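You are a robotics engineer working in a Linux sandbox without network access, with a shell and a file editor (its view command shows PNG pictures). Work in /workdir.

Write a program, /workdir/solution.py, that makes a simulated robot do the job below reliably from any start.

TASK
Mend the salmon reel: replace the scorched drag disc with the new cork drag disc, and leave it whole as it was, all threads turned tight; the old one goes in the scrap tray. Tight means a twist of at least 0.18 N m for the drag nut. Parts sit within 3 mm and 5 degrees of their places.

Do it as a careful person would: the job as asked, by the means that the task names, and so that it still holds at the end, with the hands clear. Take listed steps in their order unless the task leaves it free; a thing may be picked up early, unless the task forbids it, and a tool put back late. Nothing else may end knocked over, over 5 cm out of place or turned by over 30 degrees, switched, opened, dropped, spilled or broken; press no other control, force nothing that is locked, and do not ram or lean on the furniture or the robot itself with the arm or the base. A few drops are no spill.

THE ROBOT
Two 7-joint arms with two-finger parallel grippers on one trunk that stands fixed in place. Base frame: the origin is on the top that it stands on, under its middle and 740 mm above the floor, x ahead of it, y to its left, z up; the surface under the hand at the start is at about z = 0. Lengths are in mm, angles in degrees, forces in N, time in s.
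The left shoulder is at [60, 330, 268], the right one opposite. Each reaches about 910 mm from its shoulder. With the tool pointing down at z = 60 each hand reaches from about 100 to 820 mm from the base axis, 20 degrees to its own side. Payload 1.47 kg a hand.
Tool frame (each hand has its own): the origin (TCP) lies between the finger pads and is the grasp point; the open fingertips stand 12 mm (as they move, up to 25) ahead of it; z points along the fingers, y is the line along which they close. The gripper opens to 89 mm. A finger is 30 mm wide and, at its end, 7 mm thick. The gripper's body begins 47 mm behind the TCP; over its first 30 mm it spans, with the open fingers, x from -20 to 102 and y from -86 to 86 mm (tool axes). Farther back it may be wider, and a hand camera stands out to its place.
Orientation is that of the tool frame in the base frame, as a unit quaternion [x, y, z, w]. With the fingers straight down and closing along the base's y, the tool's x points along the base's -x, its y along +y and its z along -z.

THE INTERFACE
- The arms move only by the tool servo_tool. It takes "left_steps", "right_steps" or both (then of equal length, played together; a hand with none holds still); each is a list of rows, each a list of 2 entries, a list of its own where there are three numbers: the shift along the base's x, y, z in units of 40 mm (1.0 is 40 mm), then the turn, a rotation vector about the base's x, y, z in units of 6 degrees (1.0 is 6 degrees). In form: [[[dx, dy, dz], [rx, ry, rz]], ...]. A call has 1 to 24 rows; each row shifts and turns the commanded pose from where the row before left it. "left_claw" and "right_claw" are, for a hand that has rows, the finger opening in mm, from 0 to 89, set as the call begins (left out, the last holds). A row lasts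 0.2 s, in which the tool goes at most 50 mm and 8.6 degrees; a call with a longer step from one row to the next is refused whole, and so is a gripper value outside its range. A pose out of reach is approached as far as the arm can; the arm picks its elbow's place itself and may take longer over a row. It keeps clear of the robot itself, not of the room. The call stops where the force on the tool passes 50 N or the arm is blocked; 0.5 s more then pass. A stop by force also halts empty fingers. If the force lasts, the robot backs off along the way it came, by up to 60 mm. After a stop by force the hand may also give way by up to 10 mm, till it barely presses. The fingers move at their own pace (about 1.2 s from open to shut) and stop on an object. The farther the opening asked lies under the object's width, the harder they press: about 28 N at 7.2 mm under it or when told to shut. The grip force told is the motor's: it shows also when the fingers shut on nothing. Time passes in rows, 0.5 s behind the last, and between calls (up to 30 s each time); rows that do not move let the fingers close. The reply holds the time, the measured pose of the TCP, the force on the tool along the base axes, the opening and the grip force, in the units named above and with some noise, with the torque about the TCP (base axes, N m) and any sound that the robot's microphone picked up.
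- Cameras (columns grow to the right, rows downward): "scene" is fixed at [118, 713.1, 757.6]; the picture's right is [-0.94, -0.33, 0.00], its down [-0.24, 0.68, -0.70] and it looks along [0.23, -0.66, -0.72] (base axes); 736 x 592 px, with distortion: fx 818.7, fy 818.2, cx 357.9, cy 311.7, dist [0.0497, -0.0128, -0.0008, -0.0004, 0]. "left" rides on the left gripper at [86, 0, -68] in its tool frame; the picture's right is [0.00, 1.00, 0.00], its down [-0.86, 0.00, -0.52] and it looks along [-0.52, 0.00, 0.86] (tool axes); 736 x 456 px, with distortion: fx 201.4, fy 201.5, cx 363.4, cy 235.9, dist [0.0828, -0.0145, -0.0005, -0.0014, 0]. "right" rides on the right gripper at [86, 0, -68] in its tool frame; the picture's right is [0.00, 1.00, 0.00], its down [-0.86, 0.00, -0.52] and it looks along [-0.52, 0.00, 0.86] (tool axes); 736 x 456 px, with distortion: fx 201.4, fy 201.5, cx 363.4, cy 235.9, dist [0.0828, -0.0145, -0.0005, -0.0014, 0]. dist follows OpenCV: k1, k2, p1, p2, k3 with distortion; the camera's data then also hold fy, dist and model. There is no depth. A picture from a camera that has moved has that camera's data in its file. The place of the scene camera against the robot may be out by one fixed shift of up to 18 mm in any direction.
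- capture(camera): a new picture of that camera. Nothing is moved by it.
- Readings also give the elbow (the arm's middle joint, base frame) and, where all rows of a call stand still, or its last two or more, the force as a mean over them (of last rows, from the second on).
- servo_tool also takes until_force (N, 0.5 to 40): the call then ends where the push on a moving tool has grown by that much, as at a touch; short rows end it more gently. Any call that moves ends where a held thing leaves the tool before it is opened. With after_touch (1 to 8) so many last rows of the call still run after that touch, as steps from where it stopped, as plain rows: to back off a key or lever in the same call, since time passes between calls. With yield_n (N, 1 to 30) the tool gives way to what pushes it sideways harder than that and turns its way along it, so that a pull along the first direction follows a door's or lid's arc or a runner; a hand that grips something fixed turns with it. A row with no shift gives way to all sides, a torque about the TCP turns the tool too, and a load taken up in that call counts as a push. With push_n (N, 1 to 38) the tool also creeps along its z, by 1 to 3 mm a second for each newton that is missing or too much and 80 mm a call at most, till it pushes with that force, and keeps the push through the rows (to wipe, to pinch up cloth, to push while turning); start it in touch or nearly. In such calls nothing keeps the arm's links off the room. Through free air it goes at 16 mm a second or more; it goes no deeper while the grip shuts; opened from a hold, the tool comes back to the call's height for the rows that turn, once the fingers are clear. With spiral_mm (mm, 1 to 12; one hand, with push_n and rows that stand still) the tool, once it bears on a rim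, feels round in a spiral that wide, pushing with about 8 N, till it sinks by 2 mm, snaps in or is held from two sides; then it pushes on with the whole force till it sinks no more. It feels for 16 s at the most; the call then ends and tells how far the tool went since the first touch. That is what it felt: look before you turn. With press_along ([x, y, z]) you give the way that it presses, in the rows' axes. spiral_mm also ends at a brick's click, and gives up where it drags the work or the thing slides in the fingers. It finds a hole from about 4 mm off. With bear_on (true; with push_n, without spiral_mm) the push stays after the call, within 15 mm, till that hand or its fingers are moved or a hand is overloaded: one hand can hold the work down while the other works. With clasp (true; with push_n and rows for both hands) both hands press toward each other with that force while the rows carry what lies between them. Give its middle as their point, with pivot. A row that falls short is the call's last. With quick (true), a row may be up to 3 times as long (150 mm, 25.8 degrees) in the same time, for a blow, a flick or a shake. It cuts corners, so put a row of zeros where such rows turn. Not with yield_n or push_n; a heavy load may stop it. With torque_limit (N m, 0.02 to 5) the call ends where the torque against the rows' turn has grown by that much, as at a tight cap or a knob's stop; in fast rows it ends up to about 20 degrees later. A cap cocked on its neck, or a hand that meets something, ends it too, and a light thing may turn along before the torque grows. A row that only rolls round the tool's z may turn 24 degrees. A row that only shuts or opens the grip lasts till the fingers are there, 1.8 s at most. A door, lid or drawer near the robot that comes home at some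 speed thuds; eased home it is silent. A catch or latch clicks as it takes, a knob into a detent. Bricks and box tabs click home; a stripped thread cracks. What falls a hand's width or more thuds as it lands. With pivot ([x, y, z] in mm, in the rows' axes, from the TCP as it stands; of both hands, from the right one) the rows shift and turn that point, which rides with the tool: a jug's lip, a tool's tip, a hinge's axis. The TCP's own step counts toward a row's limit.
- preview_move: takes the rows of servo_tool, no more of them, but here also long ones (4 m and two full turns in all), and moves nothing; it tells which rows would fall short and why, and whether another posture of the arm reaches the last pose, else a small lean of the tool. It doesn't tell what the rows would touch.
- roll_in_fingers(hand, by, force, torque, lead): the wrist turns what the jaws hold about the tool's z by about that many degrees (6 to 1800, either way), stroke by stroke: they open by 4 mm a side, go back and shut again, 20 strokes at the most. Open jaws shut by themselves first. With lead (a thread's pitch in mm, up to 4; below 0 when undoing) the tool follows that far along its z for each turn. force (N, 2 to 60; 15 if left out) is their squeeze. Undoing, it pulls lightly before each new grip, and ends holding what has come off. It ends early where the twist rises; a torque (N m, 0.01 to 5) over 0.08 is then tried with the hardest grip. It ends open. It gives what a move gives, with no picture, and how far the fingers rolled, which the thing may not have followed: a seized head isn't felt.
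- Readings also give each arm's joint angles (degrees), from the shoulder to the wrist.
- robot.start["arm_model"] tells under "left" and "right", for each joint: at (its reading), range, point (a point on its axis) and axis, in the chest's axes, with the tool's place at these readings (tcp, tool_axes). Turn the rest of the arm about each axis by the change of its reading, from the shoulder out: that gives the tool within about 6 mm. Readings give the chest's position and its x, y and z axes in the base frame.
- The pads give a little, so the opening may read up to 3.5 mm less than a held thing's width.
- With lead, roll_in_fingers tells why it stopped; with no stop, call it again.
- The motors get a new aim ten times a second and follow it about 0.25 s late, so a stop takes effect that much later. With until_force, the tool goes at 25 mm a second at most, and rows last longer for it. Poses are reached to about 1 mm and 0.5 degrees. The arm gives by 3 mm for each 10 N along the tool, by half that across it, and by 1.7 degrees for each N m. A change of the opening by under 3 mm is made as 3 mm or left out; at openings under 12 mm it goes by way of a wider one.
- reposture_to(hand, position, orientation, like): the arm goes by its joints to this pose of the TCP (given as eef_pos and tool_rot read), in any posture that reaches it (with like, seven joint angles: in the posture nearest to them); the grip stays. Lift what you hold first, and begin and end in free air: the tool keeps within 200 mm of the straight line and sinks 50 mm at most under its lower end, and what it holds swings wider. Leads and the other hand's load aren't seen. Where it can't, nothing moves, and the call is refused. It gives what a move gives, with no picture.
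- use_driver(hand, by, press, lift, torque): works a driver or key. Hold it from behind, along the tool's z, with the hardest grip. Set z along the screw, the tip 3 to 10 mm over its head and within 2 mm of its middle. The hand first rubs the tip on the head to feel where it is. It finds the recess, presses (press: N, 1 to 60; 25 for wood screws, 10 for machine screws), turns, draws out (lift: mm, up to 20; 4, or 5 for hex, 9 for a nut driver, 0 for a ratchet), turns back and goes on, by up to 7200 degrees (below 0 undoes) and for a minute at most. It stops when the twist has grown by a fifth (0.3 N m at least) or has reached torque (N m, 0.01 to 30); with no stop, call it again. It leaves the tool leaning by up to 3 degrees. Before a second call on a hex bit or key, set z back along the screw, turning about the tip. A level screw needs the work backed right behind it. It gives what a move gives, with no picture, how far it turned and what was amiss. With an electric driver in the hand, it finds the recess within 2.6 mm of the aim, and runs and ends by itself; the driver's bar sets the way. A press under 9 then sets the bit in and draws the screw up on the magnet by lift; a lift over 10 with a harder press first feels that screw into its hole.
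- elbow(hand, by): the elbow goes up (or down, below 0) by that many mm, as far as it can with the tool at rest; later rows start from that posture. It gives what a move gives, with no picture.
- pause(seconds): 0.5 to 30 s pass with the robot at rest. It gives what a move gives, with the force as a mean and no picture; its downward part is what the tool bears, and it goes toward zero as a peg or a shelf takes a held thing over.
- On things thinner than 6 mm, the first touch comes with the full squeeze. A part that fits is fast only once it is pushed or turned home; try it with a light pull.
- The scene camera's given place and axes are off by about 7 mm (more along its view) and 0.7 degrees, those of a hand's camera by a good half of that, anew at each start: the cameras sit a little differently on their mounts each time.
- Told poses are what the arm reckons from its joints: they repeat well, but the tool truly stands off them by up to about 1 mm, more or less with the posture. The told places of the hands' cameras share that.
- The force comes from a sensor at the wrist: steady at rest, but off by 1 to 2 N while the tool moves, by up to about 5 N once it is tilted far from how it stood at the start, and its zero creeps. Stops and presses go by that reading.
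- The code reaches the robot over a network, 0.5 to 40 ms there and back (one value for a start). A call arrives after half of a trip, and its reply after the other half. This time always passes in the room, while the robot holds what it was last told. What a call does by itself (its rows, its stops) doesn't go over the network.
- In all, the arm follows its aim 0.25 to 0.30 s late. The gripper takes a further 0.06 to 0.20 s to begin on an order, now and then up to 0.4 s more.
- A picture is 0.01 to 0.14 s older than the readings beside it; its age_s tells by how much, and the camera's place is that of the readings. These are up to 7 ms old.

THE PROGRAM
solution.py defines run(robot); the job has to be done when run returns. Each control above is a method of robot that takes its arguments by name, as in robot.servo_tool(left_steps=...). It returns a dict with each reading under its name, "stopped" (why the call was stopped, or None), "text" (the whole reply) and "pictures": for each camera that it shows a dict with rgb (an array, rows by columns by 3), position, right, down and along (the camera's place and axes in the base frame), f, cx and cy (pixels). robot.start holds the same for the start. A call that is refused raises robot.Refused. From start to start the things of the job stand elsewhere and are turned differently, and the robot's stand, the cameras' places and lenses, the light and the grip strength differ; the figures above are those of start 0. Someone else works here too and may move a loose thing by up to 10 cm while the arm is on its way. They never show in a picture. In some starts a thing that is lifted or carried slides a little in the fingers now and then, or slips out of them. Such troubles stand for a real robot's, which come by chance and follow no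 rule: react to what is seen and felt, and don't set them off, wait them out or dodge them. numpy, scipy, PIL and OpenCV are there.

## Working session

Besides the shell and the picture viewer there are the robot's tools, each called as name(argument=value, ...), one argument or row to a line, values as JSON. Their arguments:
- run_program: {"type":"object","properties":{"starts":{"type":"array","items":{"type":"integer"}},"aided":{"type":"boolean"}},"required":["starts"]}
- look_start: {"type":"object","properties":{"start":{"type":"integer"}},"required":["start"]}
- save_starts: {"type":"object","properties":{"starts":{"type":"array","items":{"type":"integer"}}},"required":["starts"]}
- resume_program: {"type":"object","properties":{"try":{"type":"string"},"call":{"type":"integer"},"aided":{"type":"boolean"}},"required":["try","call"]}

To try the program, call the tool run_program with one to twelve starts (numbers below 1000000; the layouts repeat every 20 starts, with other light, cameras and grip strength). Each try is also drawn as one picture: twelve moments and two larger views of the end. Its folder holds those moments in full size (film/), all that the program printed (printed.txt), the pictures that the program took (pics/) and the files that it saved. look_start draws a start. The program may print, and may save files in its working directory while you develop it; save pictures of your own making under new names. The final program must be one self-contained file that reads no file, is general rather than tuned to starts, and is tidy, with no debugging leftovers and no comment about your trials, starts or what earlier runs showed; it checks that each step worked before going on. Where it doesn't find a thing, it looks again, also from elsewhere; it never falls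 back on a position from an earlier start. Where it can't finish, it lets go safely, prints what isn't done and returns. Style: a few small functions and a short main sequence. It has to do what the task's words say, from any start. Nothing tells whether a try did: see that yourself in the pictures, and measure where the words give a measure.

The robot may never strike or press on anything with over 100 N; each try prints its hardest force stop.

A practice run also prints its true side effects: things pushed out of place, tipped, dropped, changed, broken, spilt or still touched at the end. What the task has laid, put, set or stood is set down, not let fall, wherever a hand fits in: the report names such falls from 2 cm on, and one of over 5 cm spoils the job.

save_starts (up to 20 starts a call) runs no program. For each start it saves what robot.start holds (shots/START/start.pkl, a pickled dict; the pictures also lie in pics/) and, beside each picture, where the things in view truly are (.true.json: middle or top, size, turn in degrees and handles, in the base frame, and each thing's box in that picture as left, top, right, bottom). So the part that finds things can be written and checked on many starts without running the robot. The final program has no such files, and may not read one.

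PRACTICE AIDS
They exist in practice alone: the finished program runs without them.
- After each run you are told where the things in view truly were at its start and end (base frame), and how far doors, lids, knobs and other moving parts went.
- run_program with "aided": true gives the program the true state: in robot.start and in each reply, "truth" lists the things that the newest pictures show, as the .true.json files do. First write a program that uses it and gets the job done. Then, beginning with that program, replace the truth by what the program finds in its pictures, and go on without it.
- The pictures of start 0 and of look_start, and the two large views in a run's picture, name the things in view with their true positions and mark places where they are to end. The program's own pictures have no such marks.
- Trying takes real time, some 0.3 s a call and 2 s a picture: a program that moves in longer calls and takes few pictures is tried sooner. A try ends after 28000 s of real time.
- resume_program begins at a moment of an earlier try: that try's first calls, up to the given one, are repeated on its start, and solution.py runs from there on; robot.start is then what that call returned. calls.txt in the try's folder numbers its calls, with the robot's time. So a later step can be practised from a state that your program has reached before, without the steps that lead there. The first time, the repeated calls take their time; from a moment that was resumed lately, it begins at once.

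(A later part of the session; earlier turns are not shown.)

```bash
cd /workdir; ls; ls dev; wc -l dev/main.py; sed -n 1,400p dev/main.py
```

```text
a.png
b.png
dev
pics
runs
shots
solution.py
start0
_x.py
a.png
b.png
b.sh
drop.sh
e1.py
e2.py
hook.py
jl.py
k1.py
lay.py
ld.py
lib.py
m1.py
main.py
main_tug.py
mk.py
mont.py
orth.py
sceneA.png
sceneB.png
show.py
t1.py
t10.py
t11.py
t12.py
t2.py
t3.py
t4.py
t5.py
t6.py
t7.py
t8.py
t9.py
v0.py
v1.py
x1.py
x2.py
x3.py
x4.py
x5.py
x6.py
x7.py
746 dev/main.py
"""Replace the scorched drag disc of a salmon reel.

The right hand takes the reel apart and puts it together; the left hand fits the
cork disc. Lengths are in mm, angles in degrees, places in the base frame.
"""
from dataclasses import dataclass
from functools import cached_property

import cv2
import numpy as np
from scipy.optimize import least_squares
from scipy.spatial.transform import Rotation

UP = np.array([0.0, 0.0, 1.0])
HIGH, LOW = 370.0, 165.0    # heights of an empty hand: over the leaflet, over the reel
SPINDLE_TOP = 101.0
HOLE_RING = 34.0            # radius of the ring of holes in the spool's face
REST_TOP = 13.0             # height of the rest on which the cork disc waits
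YAW_MIN, YAW_MAX = -75.0, 90.0      # a stroke on the nut keeps the camera off the robot
TIGHT = 0.30                # N m

# Features of a picture, as weights of log red, log green and log blue.
DARK, WARM, RED, YELLOW = (0, -1, 0), (1, 0, -1), (1, -1, 0), (0, 1, -1)


class Trouble(Exception):
    """A step cannot be done."""


class Slipped(Exception):
    """The held part has left the fingers."""


@dataclass(eq=False)
class Part:
    """Heights count from the part's underside."""
    name: str
    width: float            # where the fingers take it
    seat: float             # how high its underside lies on the spindle (the nut: unscrewed)
    grip: float             # height of the fingertips on it
    face: float             # height of the mark by which it is seen
    slack: float = 10       # how much too high it may seem on its seat, having slid in the fingers
    carry: float = 36       # how high it is carried over the table


NUT = Part("drag nut", 36, 96.5, 8, 17, slack=4.3)
COLLAR = Part("thrust collar", 22, 80, 1.5, 9, slack=6)
SPOOL = Part("spool", 28, 41, 28, 26)
NEW_DISC = Part("cork disc", 46, 32, -3, 9)
OLD_DISC = Part("scorched disc", 46, 32, -3, 9, carry=60)
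TRAY = Part("scrap tray", 90, 0, 0, 18)
NUT_TOP = 112.0             # in the whole reel


# ---------------------------------------------------------------- geometry

def at(point, z):
    return np.array([point[0], point[1], z], float)


def unit(angle):
    angle = np.radians(angle)
    return np.stack([np.cos(angle), np.sin(angle), 0 * angle], -1)


def bearing(offset):
    return np.degrees(np.arctan2(offset[..., 1], offset[..., 0]))


def span(offset):
    return np.hypot(offset[..., 0], offset[..., 1])


def wrap(angle, period=360):
    return (angle + period / 2) % period - period / 2


def pointing(yaw, lean=0.0):
    """Fingers down, the camera towards `yaw`, the wrist leaning that way by `lean`."""
    return Rotation.from_euler("ZYX", [yaw, lean, 180], degrees=True)


def fingertip(opening):
    """How far the fingertips stand ahead of the tool's origin."""
    return np.sqrt(55**2 - (opening / 2 - 9)**2) - 30


# ------------------------------------------------------------------ seeing

class View:
    """A hand camera's picture, its pose corrected by `mount` (shift, turn)."""

    def __init__(self, picture, mount):
        self.picture = picture
        axes = np.array([picture["right"], picture["down"], picture["along"]]).T
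        self.origin = picture["position"] + axes @ mount[:3]
        self.axes = axes @ Rotation.from_rotvec(mount[3:], degrees=True).as_matrix()

    def pixels(self, points):
        lens = self.picture
        k1, k2, p1, p2, k3 = lens["dist"]
        local = (points - self.origin) @ self.axes
        x, y = (local[..., i] / np.maximum(local[..., 2], 1e-3) for i in (0, 1))
        r2 = np.minimum(x * x + y * y, 5)
        scale = 1 + k1 * r2 + k2 * r2**2 + k3 * r2**3
        u = x * scale + 2 * p1 * x * y + p2 * (r2 + 2 * x * x)
        v = y * scale + 2 * p2 * x * y + p1 * (r2 + 2 * y * y)
        return np.stack([lens["cx"] + lens["f"] * u, lens["cy"] + lens["fy"] * v], -1)

    @cached_property
    def image(self):
        """Log colours, less those of the table under the camera."""
        image = np.log(cv2.GaussianBlur(self.picture["rgb"].astype("f4"), (0, 0), 0.6) + 8)
        below = self.pixels(grid(at(self.origin, 0), 200, 5)).astype("f4")
        table = cv2.remap(image, below, None, cv2.INTER_NEAREST).reshape(-1, 3)
        return image - np.percentile(table[table[:, 0] > 0], 60, axis=0).astype("f4")

    def colours(self, points):
        """The image at a two-dimensional array of points; black outside the picture."""
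        pixels = self.pixels(points).astype("f4")
        return cv2.remap(self.image, pixels, None, cv2.INTER_LINEAR, borderValue=(-3, -3, -3))

    def ring(self, centre, radius):
        return self.colours(centre + radius * unit(np.arange(0.0, 360, 10))[None])[0]

    def on_level(self, point, z):
        """Where the line of sight through `point` meets the height z."""
        ray = point - self.origin
        return self.origin + ray * (z - self.origin[2]) / ray[2]


def grid(centre, half, cell):
    steps = np.arange(-half, half + cell / 2, cell)
    return centre + np.stack(np.broadcast_arrays(steps[:, None], steps[None], 0.0), -1)


def blobs(view, centre, half, feature, size, contrast, roundness=0.5):
    """Middles of the patches, `size` across, that stand out in `feature`; the clearest first."""
    cell = max(size / 40, half / 350)
    points = grid(centre, half + size, cell)
    image = view.colours(points) @ np.array(feature, "f4")
    window = np.ones((int(1.5 * size / cell) | 1,) * 2, "u1")
    image = cv2.morphologyEx(image, cv2.MORPH_TOPHAT, window)
    _, labels, stats, _ = cv2.connectedComponentsWithStats((image > contrast).astype("u1"))
    nominal = np.pi * (size / cell / 2)**2
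    found = []
    for label in np.flatnonzero(stats[1:, 4] > 0.3 * nominal) + 1:
        left, top, width, height, _ = stats[label]
        box = np.s_[top:top + height, left:left + width]
        patch = np.where(labels[box] == label, image[box], 0)
        peak = np.percentile(patch[patch > 0], 60)
        outline = cv2.convexHull(cv2.findNonZero((patch > peak / 2).astype("u1")))
        inside = points[box][cv2.fillConvexPoly(np.zeros(patch.shape, "u1"), outline, 1) > 0]
        if 0.5 < len(inside) / nominal < 1.7:
            narrow, wide = np.linalg.eigvalsh(np.cov(inside[:, :2].T))
            if narrow > roundness * wide and span(inside.mean(0) - centre) < half * 1.42:
                found.append((peak, inside.mean(0)))
    return [middle for _, middle in sorted(found, key=lambda blob: -blob[0])]


def see_spool(view, centre, half):
    """The middle of the spool's face, the bearing of its knobs and its holes, or None."""
    holes = blobs(view, centre, half + HOLE_RING, YELLOW, 15, 0.22, 0.6)
    holes = np.array([p for p in holes if np.median(view.ring(p, 3) @ YELLOW) > 0.15]).reshape(-1, 3)
    best = holes[:0]
    for a in holes:
        for b in holes[abs(span(holes - a) - 26) < 4]:
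            guess = (a + b) / 2 + HOLE_RING * np.cos(np.pi / 8) * unit(bearing(b - a) + 90)
            on_ring = holes[abs(span(holes - guess) - HOLE_RING) < 5]
            if len(on_ring) > len(best):
                best, middle = on_ring, guess
    while len(best) >= 3:
        for _ in range(30):
            angles = bearing(best - middle)
            turn = np.degrees(np.angle(np.exp(8j * np.radians(angles)).sum())) / 8
            centres = best - HOLE_RING * unit(turn + 45 * np.round((angles - turn) / 45))
            middle = centres.mean(0)
        if span(centres - middle).max() < 2.5:
            lines = turn + 45.0 * np.arange(4)
            yellow = view.colours(middle + HOLE_RING * unit(np.array([lines, lines + 180]))) @ YELLOW
            return middle, lines[yellow.max(0).argmin()], best
        best = np.delete(best, span(centres - middle).argmax(), 0)
    return None


def centred(view, point, radius):
    """`point` moved to the middle of the dark outline round it, which a shadow does not shift."""
    rays, radii = unit(np.arange(0.0, 360, 10)), np.arange(radius - 7, radius + 7, 0.5)
    for _ in range(6):
        light = np.exp(view.colours(point + radii[:, None, None] * rays)[..., 1])
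        edges = radii[np.gradient(light, axis=0).argmax(0)]
        point = point + 2 * (edges[:, None] * rays).mean(0)
    return point


def see(view, part, centre, half):
    """Where the part's mark may be on the level of `centre`; the likeliest place first."""
    def warmth(point, radius):
        return np.percentile(view.ring(point, radius) @ WARM, 25)

    def brassy(colours):    # warm, or white in a glare
        return np.percentile(np.maximum(colours @ WARM, colours[:, 0]), 20) > 0.2

    def step(point, inner, outer):
        return abs(view.ring(point, inner) - view.ring(point, outer)).max(-1)

    if part is SPOOL:
        return list(see_spool(view, centre, half) or [])[:1]
    if part is TRAY:
        return blobs(view, centre, half, RED, 115, 0.35, 0.3)
    if part is NUT:
        found = [centred(view, p, 18) for p in blobs(view, centre, half, DARK, 40, 0.4, 0.25)]
        return [p for p in found if np.percentile((view.ring(p, 14) - view.ring(p, 24)) @ DARK, 20) > 0.2]
    bores = blobs(view, centre, half, DARK, 9, 0.22, 0.3)
    if part is COLLAR:
        return [p for p in bores if brassy(view.ring(p, 7.5) - view.ring(p, 17))]
    if part is NEW_DISC:
        return [p for p in bores if min(warmth(p, 10), warmth(p, 17)) > 0.35]
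    return [p for p in bores if -0.15 < warmth(p, 14) < 0.4 and
            np.percentile(step(p, 10, 18), 75) < 0.25 and np.percentile(step(p, 18, 29), 25) > 0.15]


def bare_table(view):
    """Places on the table, and how much bare table there is all round each."""
    points = grid(at(view.origin, 0), 420, 3)
    image = cv2.GaussianBlur(view.colours(points), (0, 0), 1)
    edges = np.hypot(*np.gradient(image, axis=(0, 1))).max(-1) > 0.05
    bare = ~edges & (image[..., 1] > -0.9) & (np.ptp(image, axis=-1) < 0.2)
    room = 3 * cv2.distanceTransform(bare.astype("u1"), cv2.DIST_L2, 5)
    return points.reshape(-1, 3), room.ravel()


# ------------------------------------------------------------------ moving

class Arm:
    def __init__(self, robot, side):
        self.robot, self.side = robot, side
        self.sign = 1 if side == "left" else -1
        self.base = np.array([60.0, 330.0 * self.sign, 0.0])
        self.mount = np.zeros(6)    # correction of the camera's pose
        self.reel = None            # the spindle's axis as this arm reckons it
        self.part = None            # what the fingers hold
        self.hold = None            # the middle of its underside, in the tool's frame
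        self.read(robot.start)

    def read(self, reply):
        self.pos = np.array(reply[self.side + "_eef_pos"], float)
        self.rot = Rotation.from_quat(reply[self.side + "_tool_rot"])
        self.yaw, self.lean, _ = self.rot.as_euler("ZYX", degrees=True)
        self.twist = reply[self.side + "_torque"][2]
        self.opening = reply[self.side + "_grip_width"]
        self.joints = reply[self.side + "_joint angles"]
        if self.part and not self.stopped_by(self.part):
            self.part = None
            raise Slipped
        return reply.get("stopped")

    def stopped_by(self, part):
        return -4 < self.opening - part.width < 2.5

    def heading(self, point):
        return bearing(point - self.base)

    def roll(self):
        """How far the wrist is rolled from having the camera face outwards."""
        wrist = self.sign * self.joints[6]
        return wrist + wrap(self.yaw - self.heading(self.pos) - wrist)

    def rows(self, shift=0 * UP, turn=0 * UP, step=40, swing=8, rest=0, claw=None, **options):
        """Shift and turn evenly; tells why it was stopped, if it was."""
        count = int(np.ceil(max(np.linalg.norm(shift) / step, np.linalg.norm(turn) / swing, 1)))
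        rows = [[list(shift / count / 40), list(turn / count / 6)]] * count + [[[0] * 3] * 2] * rest
        if claw is not None:
            options[self.side + "_claw"] = float(claw)
        for first in range(0, len(rows), 24):
            options[self.side + "_steps"] = rows[first:first + 24]
            stopped = self.read(self.robot.servo_tool(**options))
            if stopped:
                return stopped
        return None

    def move(self, goal, rot=None, **options):
        """In a straight line through free air."""
        for near in 3, 6, 6:
            turn = 0 * UP if rot is None else (rot * self.rot.inv()).as_rotvec(degrees=True)
            if self.rows(goal - self.pos, turn, **options):
                break
            if np.linalg.norm(goal - self.pos) < near:
                return
            if self.joints[3] > 178:    # folded as far as it goes
                self.swing_elbow()
        raise Trouble(f"the {self.side} hand does not get to {goal.round()}")

    def feel(self, goal, force=3, step=2):
        """Slowly to `goal` or to a touch; tells how far it fell short."""
        self.rows(goal - self.pos, step=step, until_force=force)
        return np.linalg.norm(goal - self.pos)

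    def grip(self, opening):
        self.rows(claw=opening)

    def rise(self, z):
        if self.pos[2] < z - 5:
            self.move(at(self.pos, z))

    def lift_elbow(self):
        if abs(self.joints[2]) > 20:
            self.read(self.robot.elbow(hand=self.side, by=150))

    def swing_elbow(self):
        """To the side on which the arm folds tightest and its shoulder is clear of the reel."""
        if self.joints[2] > -12:
            like = self.joints + (self.joints[2] + 30) * np.array([1, 0, -1, 0, -1, 0, 1])
            self.read(self.robot.reposture_to(hand=self.side, position=list(self.pos),
                                              orientation=list(self.rot.as_quat()), like=list(like)))

    def follow(self, line, yaw, lean, bends=()):
        """Along a line, keeping off the arm's own base and the wrist off its stops."""
        last = len(line) - 1
        headings = self.heading(line)
        rolls = np.linspace(self.roll(), wrap(yaw - headings[-1]), len(line))
        leans = np.linspace(self.lean, lean, len(line))
        swept = abs(headings - headings[0])
        legs = int(swept[-1] // 35) + 1
        for i in sorted({*np.searchsorted(swept, swept[-1] * np.arange(1, legs) / legs), *bends, last}):
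            reach = max(span(line[i] - self.base), 200 * (i < last))
            if abs(headings[i] + rolls[i] - self.heading(self.pos) - self.roll()) > 90:
                self.rows(turn=(rolls[i] - self.roll()) * UP, swing=20)
            via = at(self.base + reach * unit(headings[i]), line[i, 2])
            self.move(via, pointing(headings[i] + rolls[i], leans[i]))
            if i not in bends:
                self.lift_elbow()

    def travel(self, goal, yaw, lean=0.0):
        """The empty hand: up, across and down."""
        self.rise(max(goal[2], LOW))
        self.follow(np.linspace(self.pos, at(goal, self.pos[2]), 101), yaw, lean)
        self.move(goal, pointing(yaw, lean))

    def carry(self, place, yaw, lean=0.0):
        """The held part: to above `place`, just clear of the reel and of what lies on the table."""
        line = np.linspace(self.pos, self.carried_to(place, pointing(yaw, lean)), 101)
        distance = span(line - self.reel)
        clear = np.interp(distance, [70, 145], [SPINDLE_TOP + 10, self.part.carry])
        line[:, 2] = clear - self.rot.apply(self.hold)[2]
        if line[0, 2] > self.pos[2] and self.feel(line[0], 15, 5) > 5:
            raise Trouble(f"the {self.part.name} is held fast")
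        self.follow(line, yaw, lean, np.flatnonzero(np.diff(np.digitize(distance, [70, 145]))))

    def facing(self, point, choice=0):
        """Yaw and lean with which the hand gets down to `point`, the camera clear of reel and robot."""
        reach = span(point - self.base)
        if not 175 < reach < 660:
            return self.heading(point), np.degrees(np.arcsin((np.clip(reach, 215, 645) - reach) / 247))
        robot = np.array([self.base, self.base * [1, -1, 1], 0 * UP])

        def clear(yaw):
            camera = point + np.outer([35, 70, 102], unit(yaw))
            return ((point[2] > 55 or span(camera - self.reel).min() > min(65, span(point - self.reel)))
                    and span(camera[-1] - robot).min() > 150 and abs(wrap(yaw - self.heading(point))) < 165)

        yaws = list(filter(clear, -self.sign * np.array([90.0, 135, 180, -90, 45, -45]))) or [0.0]
        return yaws[choice % len(yaws)], 0.0

    def look(self):
        self.rows(rest=1)
        return View(self.robot.capture(camera=self.side)["pictures"][self.side], self.mount)

    def close_on(self, part, underside):
        self.grip(part.width - 12)
        if self.stopped_by(part):
            self.part, self.hold = part, self.rot.inv().apply(underside - self.pos)
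        return self.part is part

    def let_go(self, margin=12):
        width, self.part = self.part.width, None
        self.grip(width + margin)

    def take(self, part, underside):
        """From straight above, turned as the hand is; tells whether it has the part."""
        tips = underside + (part.grip + 15 * abs(np.sin(np.radians(self.lean)))) * UP
        goal = tips - self.rot.apply(UP) * fingertip(part.width)
        spare = fingertip(part.width) - fingertip(part.width + 16) + 0.7    # the tips advance in closing
        self.move(goal + 30 * UP, claw=part.width + 16)
        if self.feel(goal - spare * UP, 4, 2.5) < 14:
            self.move(at(goal, self.pos[2] + spare))
            if self.close_on(part, underside):
                return True
            self.grip(part.width + 16)
        return False

    def carried_to(self, underside, rot=None):
        """Where the tool is when the held part's underside is at this place."""
        return underside - (self.rot if rot is None else rot).apply(self.hold)

    def set_down(self, place, margin=12):
        """Lower the held part till it bears, and let go unless something is under it."""
        goal = self.carried_to(place)
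        self.feel(goal - 10 * UP)
        if self.pos[2] > goal[2] + 7.5:
```

```bash
cd /workdir; sed -n 400,800p dev/main.py; cat dev/b.sh dev/hook.py dev/mk.py dev/drop.sh
```

```text
        if self.pos[2] > goal[2] + 7.5:
            return False
        self.let_go(margin)
        return True

    def slide_on(self):
        """Bring the held part down over the spindle; tells whether it reached its seat."""
        entry, home = (self.carried_to(at(self.reel, z)) for z in (SPINDLE_TOP, self.part.seat))
        self.move(entry + 8 * UP)
        for _ in range(3):      # it may catch on the spindle's tip and on the step under the thread
            self.feel(at(self.pos, home[2] - 8))
            caught = self.pos[2]
            if caught > home[2] + 2.3:
                wide = 5 if caught > entry[2] - 3 else 2
                self.rows(rest=1, push_n=8, spiral_mm=wide, press_along=[0, 0, -1])
            if self.pos[2] < home[2] + self.part.slack:
                return True
        return False


# ------------------------------------------------------------------ the job

class Job:
    def __init__(self, robot):
        self.robot = robot
        self.left, self.right = Arm(robot, "left"), Arm(robot, "right")
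        self.place = {}     # where each thing was last known to be: the middle of its underside
        self.spots = []     # free places for the part in hand, the handiest first
        self.knobs = None   # bearing of the spool's knobs as last seen
        self.spool_yaw = 90.0   # yaw of the hand that holds the spool as it stood in the reel

    def stand_by(self, arm):
        arm.travel(np.array([320.0, 420.0 * arm.sign, HIGH]), 0)
        arm.swing_elbow()

    # Finding things

    def search(self, arm, part, level=0.0):
        """Look over the table until two lookouts agree on where the part is."""
        seen = []
        for x, y in (270, 130), (290, 300), (250, 20), (330, 450), (250, 220), (250, -100), (260, 560):
            arm.travel(np.array([x, y * arm.sign, HIGH]), 0)
            found = see(arm.look(), part, at(arm.pos, level + part.face) - [30, 0, 0], 420)
            for point in found:
                if any(span(point - other) < 18 for other in seen):
                    self.place[part] = point - part.face * UP
                    return
            seen += found
        raise Trouble(f"the {part.name} is nowhere to be seen")

    def calibrate(self, arm):
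        """Find the spindle's axis and the camera's true pose from the holes in the spool."""
        centre = at(self.place[SPOOL], SPOOL.seat + SPOOL.face)
        sights = []
        for roll, z in (60, 215), (145, 165), (60, 145), (-25, 165), (20, 200), (100, 200), (0, 180):
            arm.travel(at(centre, z), arm.heading(centre) + roll * arm.sign)
            view = arm.look()
            found = see_spool(view, centre, 40)
            if found:
                centre, self.knobs, holes = found
                sights.append((view, view.pixels(holes), bearing(holes - centre)))
            if len(sights) == 4:
                break
        else:
            raise Trouble("the holes of the spool cannot be made out")

        def misfit(x):
            errors = [x[:3] / 20, x[3:6] / 2]
            for view, pixels, angles in sights:
                slots = self.knobs + 45 * np.round((angles - self.knobs) / 45) + x[8]
                holes = at(x[6:8], centre[2]) + HOLE_RING * unit(slots)
                errors.append((View(view.picture, x[:6]).pixels(holes) - pixels).ravel())
            return np.concatenate(errors)

        fit = least_squares(misfit, np.r_[arm.mount, centre[:2], 0], loss="soft_l1", f_scale=0.2)
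        if np.median(abs(fit.fun)) > 0.5:
            raise Trouble("the views of the spool do not agree")
        arm.mount, arm.reel = fit.x[:6], at(fit.x[6:8], 0)
        self.knobs += fit.x[8]
        for part in NUT, COLLAR, SPOOL, OLD_DISC:
            self.place[part] = at(arm.reel, part.seat)

    def survey(self):
        left, right = self.left, self.right
        for arm in left, right:
            arm.rise(HIGH)
        self.stand_by(right)
        self.search(left, SPOOL, SPOOL.seat)
        self.calibrate(left)
        self.search(left, NEW_DISC, REST_TOP)
        self.stand_by(left)
        self.calibrate(right)
        self.spool_yaw = self.knobs % 180
        self.search(right, TRAY)

    def find_room(self, arm, part):
        """Look for bare places beside the reel, short of the leaflet; the best is kept for the spool."""
        arm.travel(np.array([280, arm.reel[1] + 230 * arm.sign, HIGH]), 0)
        points, room = bare_table(arm.look())
        reach, offset = span(points - arm.base), points - arm.reel
        handy = (reach > 215) & (reach < 520) & (offset[:, 1] * arm.sign > 140) & (points[:, 0] > 160)
        order = np.argsort(span(offset) + 30 * np.maximum(offset[:, 0] - 90, 0))
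        self.spots = points[order][(handy & (room > 66))[order]]
        if part is not SPOOL and len(self.spots):
            self.spots = self.spots[span(self.spots - self.spots[0]) > 110]

    def locate(self, arm, part, attempt):
        """Look at a loose part from two heights and end above it; tells whether it is there."""
        mark = self.place[part] + part.face * UP
        marks = [mark] + [at(mark, 55 + part.face)] * int(span(mark - arm.reel) < 180)  # it may lie on the reel
        sights = []
        for z in 200, 90:
            by_reel = int(span(mark - arm.reel) < 130)
            yaw, lean = arm.facing(mark - part.face * UP, attempt * by_reel)
            above = mark + z * UP - 24 * pointing(yaw, lean).apply(UP) * [1, 1, 0]
            arm.travel(at(above, max(above[2], 140 * by_reel)), yaw, lean)
            arm.grip(70)
            view = arm.look()
            found = [point for guess in marks for point in see(view, part, guess, 25 if sights else 130)
                     if span(view.on_level(point, part.seat + part.face) - arm.reel) > 12]
            if not found:
                return False
            mark = min(found, key=lambda point: span(point - mark))
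            marks = [view.on_level(mark, guess[2]) for guess in marks]
            sights.append((view, mark))
        (far, a), (near, b) = sights
        levels = np.arange(0.0, 70)
        gaps = np.array([span(far.on_level(a, z) - near.on_level(b, z)) for z in levels + part.face])
        likely = (levels == 0) | ((levels == REST_TOP) & (part is NEW_DISC))
        mark = near.on_level(b, levels[np.argmin(gaps - 1.3 * likely)] + part.face)
        self.place[part] = mark - part.face * UP
        if part is SPOOL:
            self.knobs = (see_spool(near, mark, 12) or (mark, self.knobs))[1]
        return gaps.min() < 4

    # Handling parts

    def shed_disc(self, arm):
        """The old disc clings under the spool: hold that just lifted until the disc has sunk back."""
        arm.feel(arm.pos + 12 * UP, 15)
        for _ in range(8):
            arm.read(self.robot.pause(seconds=30))

    def take_from_spindle(self, arm, part):
        """Tells whether the part was there."""
        if part is NUT:
            return self.unscrew()
        arm.travel(at(arm.reel, LOW), self.spool_yaw if part is SPOOL else -90 * arm.sign)
        if arm.take(part, at(arm.reel, part.seat)) and part is SPOOL:
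            self.knobs = self.spool_yaw
            self.shed_disc(arm)
        return arm.part is part

    def pick_up(self, arm, part):
        """Grip the part, on the spindle or wherever it lies."""
        if span(self.place[part] - arm.reel) < 60:
            if self.take_from_spindle(arm, part):
                return
            self.place[part] = at(self.place[part], 0)
        for attempt in range(6):
            if not self.locate(arm, part, attempt):
                self.search(arm, part)
                continue
            if part is SPOOL:       # the fingers go down between its knobs
                most = 90 if abs(arm.lean) < 2 else 55
                arm.rows(turn=np.clip(wrap(self.knobs - arm.yaw, 180), -most, most) * UP, swing=20)
            if arm.take(part, self.place[part]):
                return
        raise Trouble(f"the {part.name} cannot be picked up")

    def bring(self, arm, part, deliver):
        """Pick the part up and deliver it; begin afresh if that fails or the part slips."""
        for _ in range(6):
            try:
                self.pick_up(arm, part)
                if deliver(arm):
                    return
            except Slipped:
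                print(f"The {part.name} has slipped out of the fingers.")
                self.place[part] = at(arm.pos, 0)
                arm.grip(part.width + 16)
        raise Trouble(f"the {part.name} does not get to its place")

    def put_aside(self, arm):
        """Set the held part down on a bare place."""
        part, spots = arm.part, self.spots
        while len(spots):
            yaw = arm.facing(spots[0])[0] if abs(arm.lean) < 2 else arm.heading(spots[0])
            arm.carry(spots[0], yaw, arm.lean)
            if arm.set_down(spots[0]):
                self.place[part] = spots[0]
                return True
            if part is SPOOL:
                self.shed_disc(arm)
            spots = spots[span(spots - spots[0]) > 110]
        raise Trouble(f"there is no room to put the {part.name} aside")

    def fit(self, arm):
        """Bring the held part onto the spindle, or else put it back; tells whether it is on."""
        part = arm.part
        yaw = self.spool_yaw + wrap(arm.yaw - self.knobs, 180) if part is SPOOL else -90 * arm.sign
        self.spots = np.array([self.place[part]])
        arm.carry(arm.reel, yaw, arm.lean)
        if not arm.slide_on():
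            return not self.put_aside(arm)
        self.place[part] = at(arm.reel, part.seat)
        if part is NUT:
            return self.screw_down()
        arm.let_go()
        return True

    def scrap(self, arm):
        """Set the held disc down in the tray; tells whether it is seen there afterwards."""
        for z in 115, 230, 230, 230:
            tray = self.place[TRAY]
            yaw, lean = arm.facing(tray)
            arm.carry(tray - 40 * unit(yaw) * (lean == 0), yaw, lean)
            arm.rise(z)
            found = see(arm.look(), TRAY, at(tray, TRAY.face), 130)
            if found:
                self.place[TRAY] = at(found[0], 0)
                if span(found[0] - tray) < 20:
                    break
        else:
            raise Trouble("the scrap tray cannot be made out")
        floor = self.place[OLD_DISC] = at(self.place[TRAY], 4)
        arm.carry(floor, yaw, lean)
        if not arm.set_down(floor, 6):
            raise Trouble("the scorched disc does not go into the tray")
        arm.rise(LOW)
        view = arm.look()
        return bool(see(view, TRAY, at(floor, TRAY.face), 15) and see(view, OLD_DISC, floor + 9 * UP, 20))

    # The nut

    def regrip_nut(self, yaw):
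        """Open, wind the wrist back to `yaw` and close again; tells whether the nut is there."""
        arm = self.right
        arm.part = None
        arm.grip(NUT.width + 14)
        arm.rows(turn=(yaw - arm.yaw) * UP, swing=23.5)
        arm.lift_elbow()
        arm.move(at(arm.reel, NUT_TOP - 11 + fingertip(NUT.width)), pointing(yaw))
        return arm.close_on(NUT, at(arm.reel, NUT.seat))

    def unscrew(self):
        """Turn the nut until a light pull lifts it; tells whether the hand has it."""
        arm = self.right
        arm.travel(at(arm.reel, LOW), YAW_MIN)
        arm.move(at(arm.reel, 148), claw=NUT.width + 16)
        if arm.feel(at(arm.reel, 126), 4, 3) > 4:
            return False
        for _ in range(24):
            if not self.regrip_nut(YAW_MIN):
                return False
            start = arm.pos[2]
            arm.rows(turn=(YAW_MAX - YAW_MIN) * UP, swing=23.5, push_n=4, press_along=[0, 0, 1])
            if arm.pos[2] > start + 2.2 and arm.feel(at(arm.pos, max(arm.pos[2] + 7, start + 14)), 7, 1.5) < 3:
                return True
        raise Trouble("the drag nut does not come off")

    def pull_tight(self):
        """Short pulls on the held nut; tells whether three of them met the full twist."""
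        twists = []
        while len(twists) < (10 if max(twists, default=0) > 0.1 else 3):
            self.right.rows(turn=-6 * UP, swing=3)
            twists.append(self.right.twist)
            if sum(twist > TIGHT for twist in twists) == 3:
                return True
        return False

    def screw_down(self):
        """Run the held nut down and pull it tight; tells whether it got tight."""
        arm = self.right
        for _ in range(32):
            axis = list(at(arm.reel, arm.pos[2]) - arm.pos)
            resists = arm.rows(turn=(YAW_MIN - arm.yaw) * UP, pivot=axis, push_n=4, torque_limit=0.1)
            if not self.regrip_nut(YAW_MAX):
                return False
            if resists and self.pull_tight():
                arm.let_go(14)
                return True
        arm.let_go(14)
        raise Trouble("the drag nut does not get tight")

    def nut_top(self):
        """Feel how high the nut stands."""
        arm = self.right
        arm.move(at(arm.reel, LOW - 10))
        arm.grip(14)
        arm.feel(at(arm.reel, 128), 3, 1.5)
        return arm.pos[2] - fingertip(14)

    # The steps

    def take_off(self, part):
        self.find_room(self.right, part)
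        self.bring(self.right, part, self.put_aside)

    def fit_cork_disc(self):
        arm = self.left
        self.stand_by(self.right)
        self.bring(arm, NEW_DISC, self.fit)
        arm.travel(at(arm.reel, LOW), -90)
        if np.median(arm.look().ring(at(arm.reel, NEW_DISC.seat + NEW_DISC.face), 17) @ WARM) < 0.35:
            raise Trouble("the cork face is not to be seen on the spindle")
        self.stand_by(arm)

    def tighten_nut(self):
        self.bring(self.right, NUT, self.fit)
        if abs(self.nut_top() - NUT_TOP) > 2.5:
            raise Trouble("the drag nut is tight but not at its place")

    def withdraw(self):
        """Set down whatever is still held, and take the hands clear."""
        for arm in self.left, self.right:
            try:
                if arm.part:
                    arm.feel(at(arm.pos, 15))
                    arm.let_go()
                arm.rise(260)
            except (Trouble, Slipped, self.robot.Refused) as trouble:
                print(f"The {arm.side} hand is not clear: {trouble!r}")


def run(robot):
    job = Job(robot)
    steps = [
        ("find the reel, the cork disc and the tray", job.survey),
        ("take off the drag nut", lambda: job.take_off(NUT)),
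        ("take off the thrust collar", lambda: job.take_off(COLLAR)),
        ("take off the spool", lambda: job.take_off(SPOOL)),
        ("put the scorched disc in the tray", lambda: job.bring(job.right, OLD_DISC, job.scrap)),
        ("fit the cork disc", job.fit_cork_disc),
        ("put back the spool", lambda: job.bring(job.right, SPOOL, job.fit)),
        ("put back the thrust collar", lambda: job.bring(job.right, COLLAR, job.fit)),
        ("screw the drag nut tight", job.tighten_nut),
    ]
    for done, (_, step) in enumerate(steps):
        try:
            step()
        except (Trouble, robot.Refused) as trouble:
            print(f"Stopped: {trouble}. Not done: {'; '.join(name for name, _ in steps[done:])}.")
            break
    else:
        print("The reel is mended.")
    job.withdraw()
#!/bin/sh
# build: main + hook (+ extra)
cd /workdir; (cat dev/main.py; echo "HELD_PICS = ${HELD:-1}"; cat dev/hook.py $1) > solution.py; python3 -c "import ast;ast.parse(open('/workdir/solution.py').read())"


# ===== development hook =====
import pickle, sys, traceback
np.set_printoptions(suppress=True, precision=1, linewidth=250)
_run = run
_print = print
_log = []
def print(*a):
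    if not _log: _log.append(open('log.txt', 'w'))
    _print(*a, file=_log[0], flush=True)
    if str(a[0]).startswith(('Stopped', 'The ', 'REFUSED', '!!')): _print(*a)
class Proxy:
    def __init__(s, robot):
        s.r = robot; s.start = robot.start; s.Refused = robot.Refused; s.n = 0; s.T = {}
    def __getattr__(s, name):
        def call(**kw):
            f = sys._getframe(1); names = []
            while f and f.f_code.co_name != 'run':
                if f.f_code.co_name not in ('rows', '<lambda>'): names.append(f.f_code.co_name)
                f = f.f_back
            tag = '/'.join(names[::-1][-3:])
            try: rep = getattr(s.r, name)(**kw)
            except s.Refused as e:
                print('REFUSED', tag, name, kw, e); raise
            s.n += 1
            side = kw.get('hand') or kw.get('camera') or ('left' if 'left_steps' in kw else 'right')
            if name == 'capture':
                p = dict(rep['pictures'][side]); p['rgb'] = cv2.imencode('.png', p['rgb'])[1]
                arm = getattr(s.job, side, None)
                pickle.dump({'pic': p, 'truth': rep.get('truth'), 'mount': arm and arm.mount, 'pos': arm and arm.pos, 'rot': arm and arm.rot.as_quat()}, open(f"{s.n:03d}_{side[0]}_{names[::-1][-2] if len(names)>1 else ''}.pkl", 'wb'))
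                held = ''
                if arm and arm.part:
                    H = {'drag nut': 11.5, 'thrust collar': 4.5, 'spool': 23.5, 'cork disc': 4.5, 'scorched disc': 4.5}[arm.part.name]
                    for t in rep.get('truth') or []:
                        if 'centre' in t and t['name'].replace('drag disc', 'disc').replace('reel ', '') == arm.part.name:
                            held = f" HELD {arm.part.name} off {arm.rot.inv().apply(np.array(t['centre']) - H * UP - arm.pos) - arm.hold} tilt {t['tilt']} w {arm.opening}"
                print(f'{s.n:3d} PIC {tag}{held}')
            else:
                e = Rotation.from_quat(rep[side + '_tool_rot']).as_euler('ZYX', degrees=True)
                st = (rep['stopped'] or '').split('): ')[-1][:40]
                print(f"{s.n:3d} {rep['time']:5.0f} {side[0]} {tag:34s} {np.array(rep[side+'_eef_pos'])} e{e[:2]} f{np.array(rep[side+'_wrist_force'])} t{rep[side+'_torque'][2]} w{rep[side+'_grip_width']} j{np.round(rep[side+'_joint angles']).astype(int).tolist()} {st}")
                for l in rep['text'].split('\n'):
                    if l and not l.startswith(('left_', 'right_', 'chest', 'time', 'stopped')) and 'joints allow' not in l: print('      >', l[:250])
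            for t in rep.get('truth') or []:
                if 'centre' in t and name == 'capture':
                    c = np.r_[t['centre'], t['tilt']]
                    if t['name'] not in s.T or np.abs(s.T[t['name']] - c).max() > 1.5:
                        print('      TRUTH', t['name'], c[:3], 'yaw', t['yaw'], 'tilt', t['tilt']); s.T[t['name']] = c
            return rep
        return call
def _watch(cls, name, show):
    old = getattr(cls, name)
    def new(self, *a, **k):
        r = old(self, *a, **k); print('   ==', name, show(self, r, *a)); return r
    setattr(cls, name, new)
_watch(Job, 'calibrate', lambda j, r, arm: (arm.mount.round(2).tolist(), arm.reel.round(2).tolist(), j.knobs))
_watch(Job, 'search', lambda j, r, arm, p, *a: (p.name, j.place.get(p)))
_watch(Job, 'locate', lambda j, r, arm, p, *a: (p.name, r, j.place.get(p)))
_watch(Job, 'find_room', lambda j, r, arm, p: (p.name, len(j.spots), j.spots[:1] - arm.reel))
_watch(Arm, 'slide_on', lambda arm, r: (arm.part.name, r, (arm.pos + arm.rot.apply(arm.hold) - at(arm.reel, arm.part.seat))))
_watch(Job, 'nut_top', lambda j, r: r)
_watch(Job, 'scrap', lambda j, r, arm: (r, j.place[TRAY]))
_init = Job.__init__
def _init2(self, robot): _init(self, robot); robot.job = self
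Job.__init__ = _init2
_carry = Arm.carry
def _carry2(self, *a, **k):
    _carry(self, *a, **k)
    self.robot.capture(camera=self.side)
if HELD_PICS: Arm.carry = _carry2
def run(robot):
    try: _run(Proxy(robot))
    except Exception:
        print('traceback ' + traceback.format_exc()); print('!! ' + ' | '.join(traceback.format_exc().split('\n')[-5:]))
# mk.py RUN CALL 'code' : build a resumable program that restores the job's state from a log
import sys,re,subprocess
run,call,code=sys.argv[1],int(sys.argv[2]),sys.argv[3]
L=[]
for l in open(f'/workdir/runs/{run}/log.txt'):
    m=re.match(r'\s*(\d+) ',l)
    if m and int(m[1])>call: break
    L.append(l)
cal=[eval(l.split('calibrate')[1].replace('np.float64','')) for l in L if '== calibrate' in l]
pl={}
for l in L:
    m=re.search(r"== search \('(.*?)', array\((.*?)\)",l)
    if m: pl[m[1]]=eval(m[2])
src=f'''
def run(robot):
    robot = Proxy(robot); job = Job(robot); left, right = job.left, job.right
    for arm, c in zip((left, right), {cal}): arm.mount, arm.reel = np.array(c[0]), np.array(c[1]); job.knobs = c[2]
    job.spool_yaw = job.knobs % 180
    for part in NUT, COLLAR, SPOOL, OLD_DISC: job.place[part] = at(right.reel, part.seat)
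    job.place[TRAY] = np.array({pl['scrap tray']}); job.place[NEW_DISC] = np.array({pl['cork disc']})
    try:
'''+''.join('        '+l+'\n' for l in code.split('\n'))+'''    except Exception:
        print('!! ' + traceback.format_exc()[-600:])
'''
open('/workdir/dev/_x.py','w').write(src)
subprocess.run('HELD=0 /workdir/dev/b.sh dev/_x.py',shell=True)
#!/bin/sh
# drop.sh RUN CALL side PART name 'list of (d,z)' bearing holdz
python3 /workdir/dev/mk.py $1 $2 "arm = job.$3; part = $4
arm.part, arm.hold = part, arm.rot.inv().apply(at(arm.pos - [24 * np.sin(np.radians(arm.lean)) * np.cos(np.radians(arm.yaw)), 24 * np.sin(np.radians(arm.lean)) * np.sin(np.radians(arm.yaw)), 0], $8) - arm.pos)
for d, z in $6:
    p = arm.reel + d * unit($7)
    arm.feel(arm.carried_to(at(arm.pos + arm.rot.apply(arm.hold), 112)), 15, 8)
    arm.move(arm.carried_to(at(p, 112), pointing(-90 * arm.sign, arm.lean)), pointing(-90 * arm.sign, arm.lean)); arm.move(arm.carried_to(at(p, z)))
    arm.let_go(25); arm.rows(rest=10); arm.rise(300)
    T = {t['name']: t for t in robot.capture(camera=arm.side)['truth']}
    t = T.get('$5')
    print('The drop', d, z, t and (np.array(t['centre']) - arm.reel, t['tilt']))
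    if not t: break
    job.place[part] = at(t['centre'], 0)
    try: job.pick_up(arm, part)
    except Trouble as e:
        print('The pick failed', e); break"
```

```bash
cd /workdir; ls runs | tail -30; grep -n "slipped" runs/0[23]*/log.txt | cut -c1-140; ls runs/039_start52 | tail -40; cat dev/show.py dev/ld.py
```

```text
035_start9
036_start6
037_start10
037_start2
037_start20
037_start24
037_start27
037_start31
037_start33
037_start34
037_start38
037_start39
037_start6
037_start9
038_start39
039_start24
039_start41
039_start43
039_start44
039_start45
039_start48
039_start50
039_start52
039_start55
039_start56
039_start57
039_start59
040_start52
041_start41
042_start41
runs/030_start11/log.txt:283:The scorched disc has slipped out of the fingers.
runs/030_start7/log.txt:386:The thrust collar has slipped out of the fingers.
runs/035_start11/log.txt:374:The spool has slipped out of the fingers.
runs/035_start3/log.txt:251:The spool has slipped out of the fingers.
runs/035_start9/log.txt:417:The thrust collar has slipped out of the fingers.
runs/037_start20/log.txt:268:The spool has slipped out of the fingers.
runs/037_start20/log.txt:302:The spool has slipped out of the fingers.
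runs/037_start39/log.txt:223:The thrust collar has slipped out of the fingers.
runs/039_start48/log.txt:230:The thrust collar has slipped out of the fingers.
runs/039_start48/log.txt:249:The thrust collar has slipped out of the fingers.
runs/039_start48/log.txt:361:The cork disc has slipped out of the fingers.
runs/039_start52/log.txt:372:The spool has slipped out of the fingers.
runs/039_start56/log.txt:341:The cork disc has slipped out of the fingers.
runs/039_start56/log.txt:363:The cork disc has slipped out of the fingers.
083_r_find_room.pkl
184_r_find_room.pkl
208_r_find_room.pkl
247_r_scrap.pkl
254_r_scrap.pkl
265_l_locate.pkl
270_l_locate.pkl
290_l_fit_cork_disc.pkl
303_r_locate.pkl
308_r_locate.pkl
325_r_locate.pkl
331_r_search.pkl
337_r_search.pkl
343_r_locate.pkl
348_r_locate.pkl
354_r_search.pkl
359_r_search.pkl
366_r_locate.pkl
372_r_locate.pkl
377_r_search.pkl
382_r_search.pkl
387_r_locate.pkl
392_r_locate.pkl
398_r_search.pkl
403_r_search.pkl
409_r_locate.pkl
415_r_locate.pkl
421_r_search.pkl
426_r_search.pkl
432_r_locate.pkl
438_r_locate.pkl
443_r_search.pkl
448_r_search.pkl
calls.txt
film
film.png
log.txt
pics
printed.txt
solution.py
import sys, pickle, cv2, numpy as np
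# show.py out cols scale crop|- gamma files   (png-encoded or raw pkls)
out, cols, sc, crop, gam = sys.argv[1], int(sys.argv[2]), float(sys.argv[3]), sys.argv[4], float(sys.argv[5])
ims=[]
for f in sys.argv[6:]:
    if f.endswith('.pkl'):
        r=pickle.load(open(f,'rb'))['pic']['rgb']
        im = r if r.ndim==3 else cv2.imdecode(r,1)
        im=im[...,::-1].copy()
    else: im=cv2.imread(f)
    if crop!='-':
        a,b,c,d=map(int,crop.split(',')); im=im[b:d,a:c]
    im=(255*(im/255.)**gam).astype('u1')
    im=cv2.resize(im,None,fx=sc,fy=sc,interpolation=cv2.INTER_CUBIC)
    cv2.putText(im,'/'.join(f.split('/')[-2:])[-40:],(4,14),0,0.45,(0,255,255),1)
    ims.append(im)
while len(ims)%cols: ims.append(np.zeros_like(ims[0]))
cv2.imwrite(out,np.vstack([np.hstack(ims[i:i+cols]) for i in range(0,len(ims),cols)]))
import sys, pickle, glob, cv2, numpy as np, importlib.util
spec = importlib.util.spec_from_file_location('M', '/workdir/dev/main.py'); M = importlib.util.module_from_spec(spec); sys.modules['M']=M; spec.loader.exec_module(M)
np.set_printoptions(suppress=True, precision=1, linewidth=200)
def load(f, mount=None):
    d = pickle.load(open(f, 'rb')); p = dict(d['pic'])
    if p['rgb'].ndim != 3: p['rgb'] = cv2.imdecode(p['rgb'], 1)
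    m = d.get('mount') if mount is None else mount
    d['view'] = M.View(p, np.zeros(6) if m is None else m)
    d['T'] = {t['name']: t for t in d.get('truth') or [] if 'centre' in t}
    return d
def top(view, c, half, cell, gam=0.6):
    im = (np.exp(view.colours(M.grid(np.array(c, float), half, cell))) - 8).clip(0, 255)
    return (255 * (im[::-1, ::-1, ::-1] / 255) ** gam).astype('u1').copy()
```

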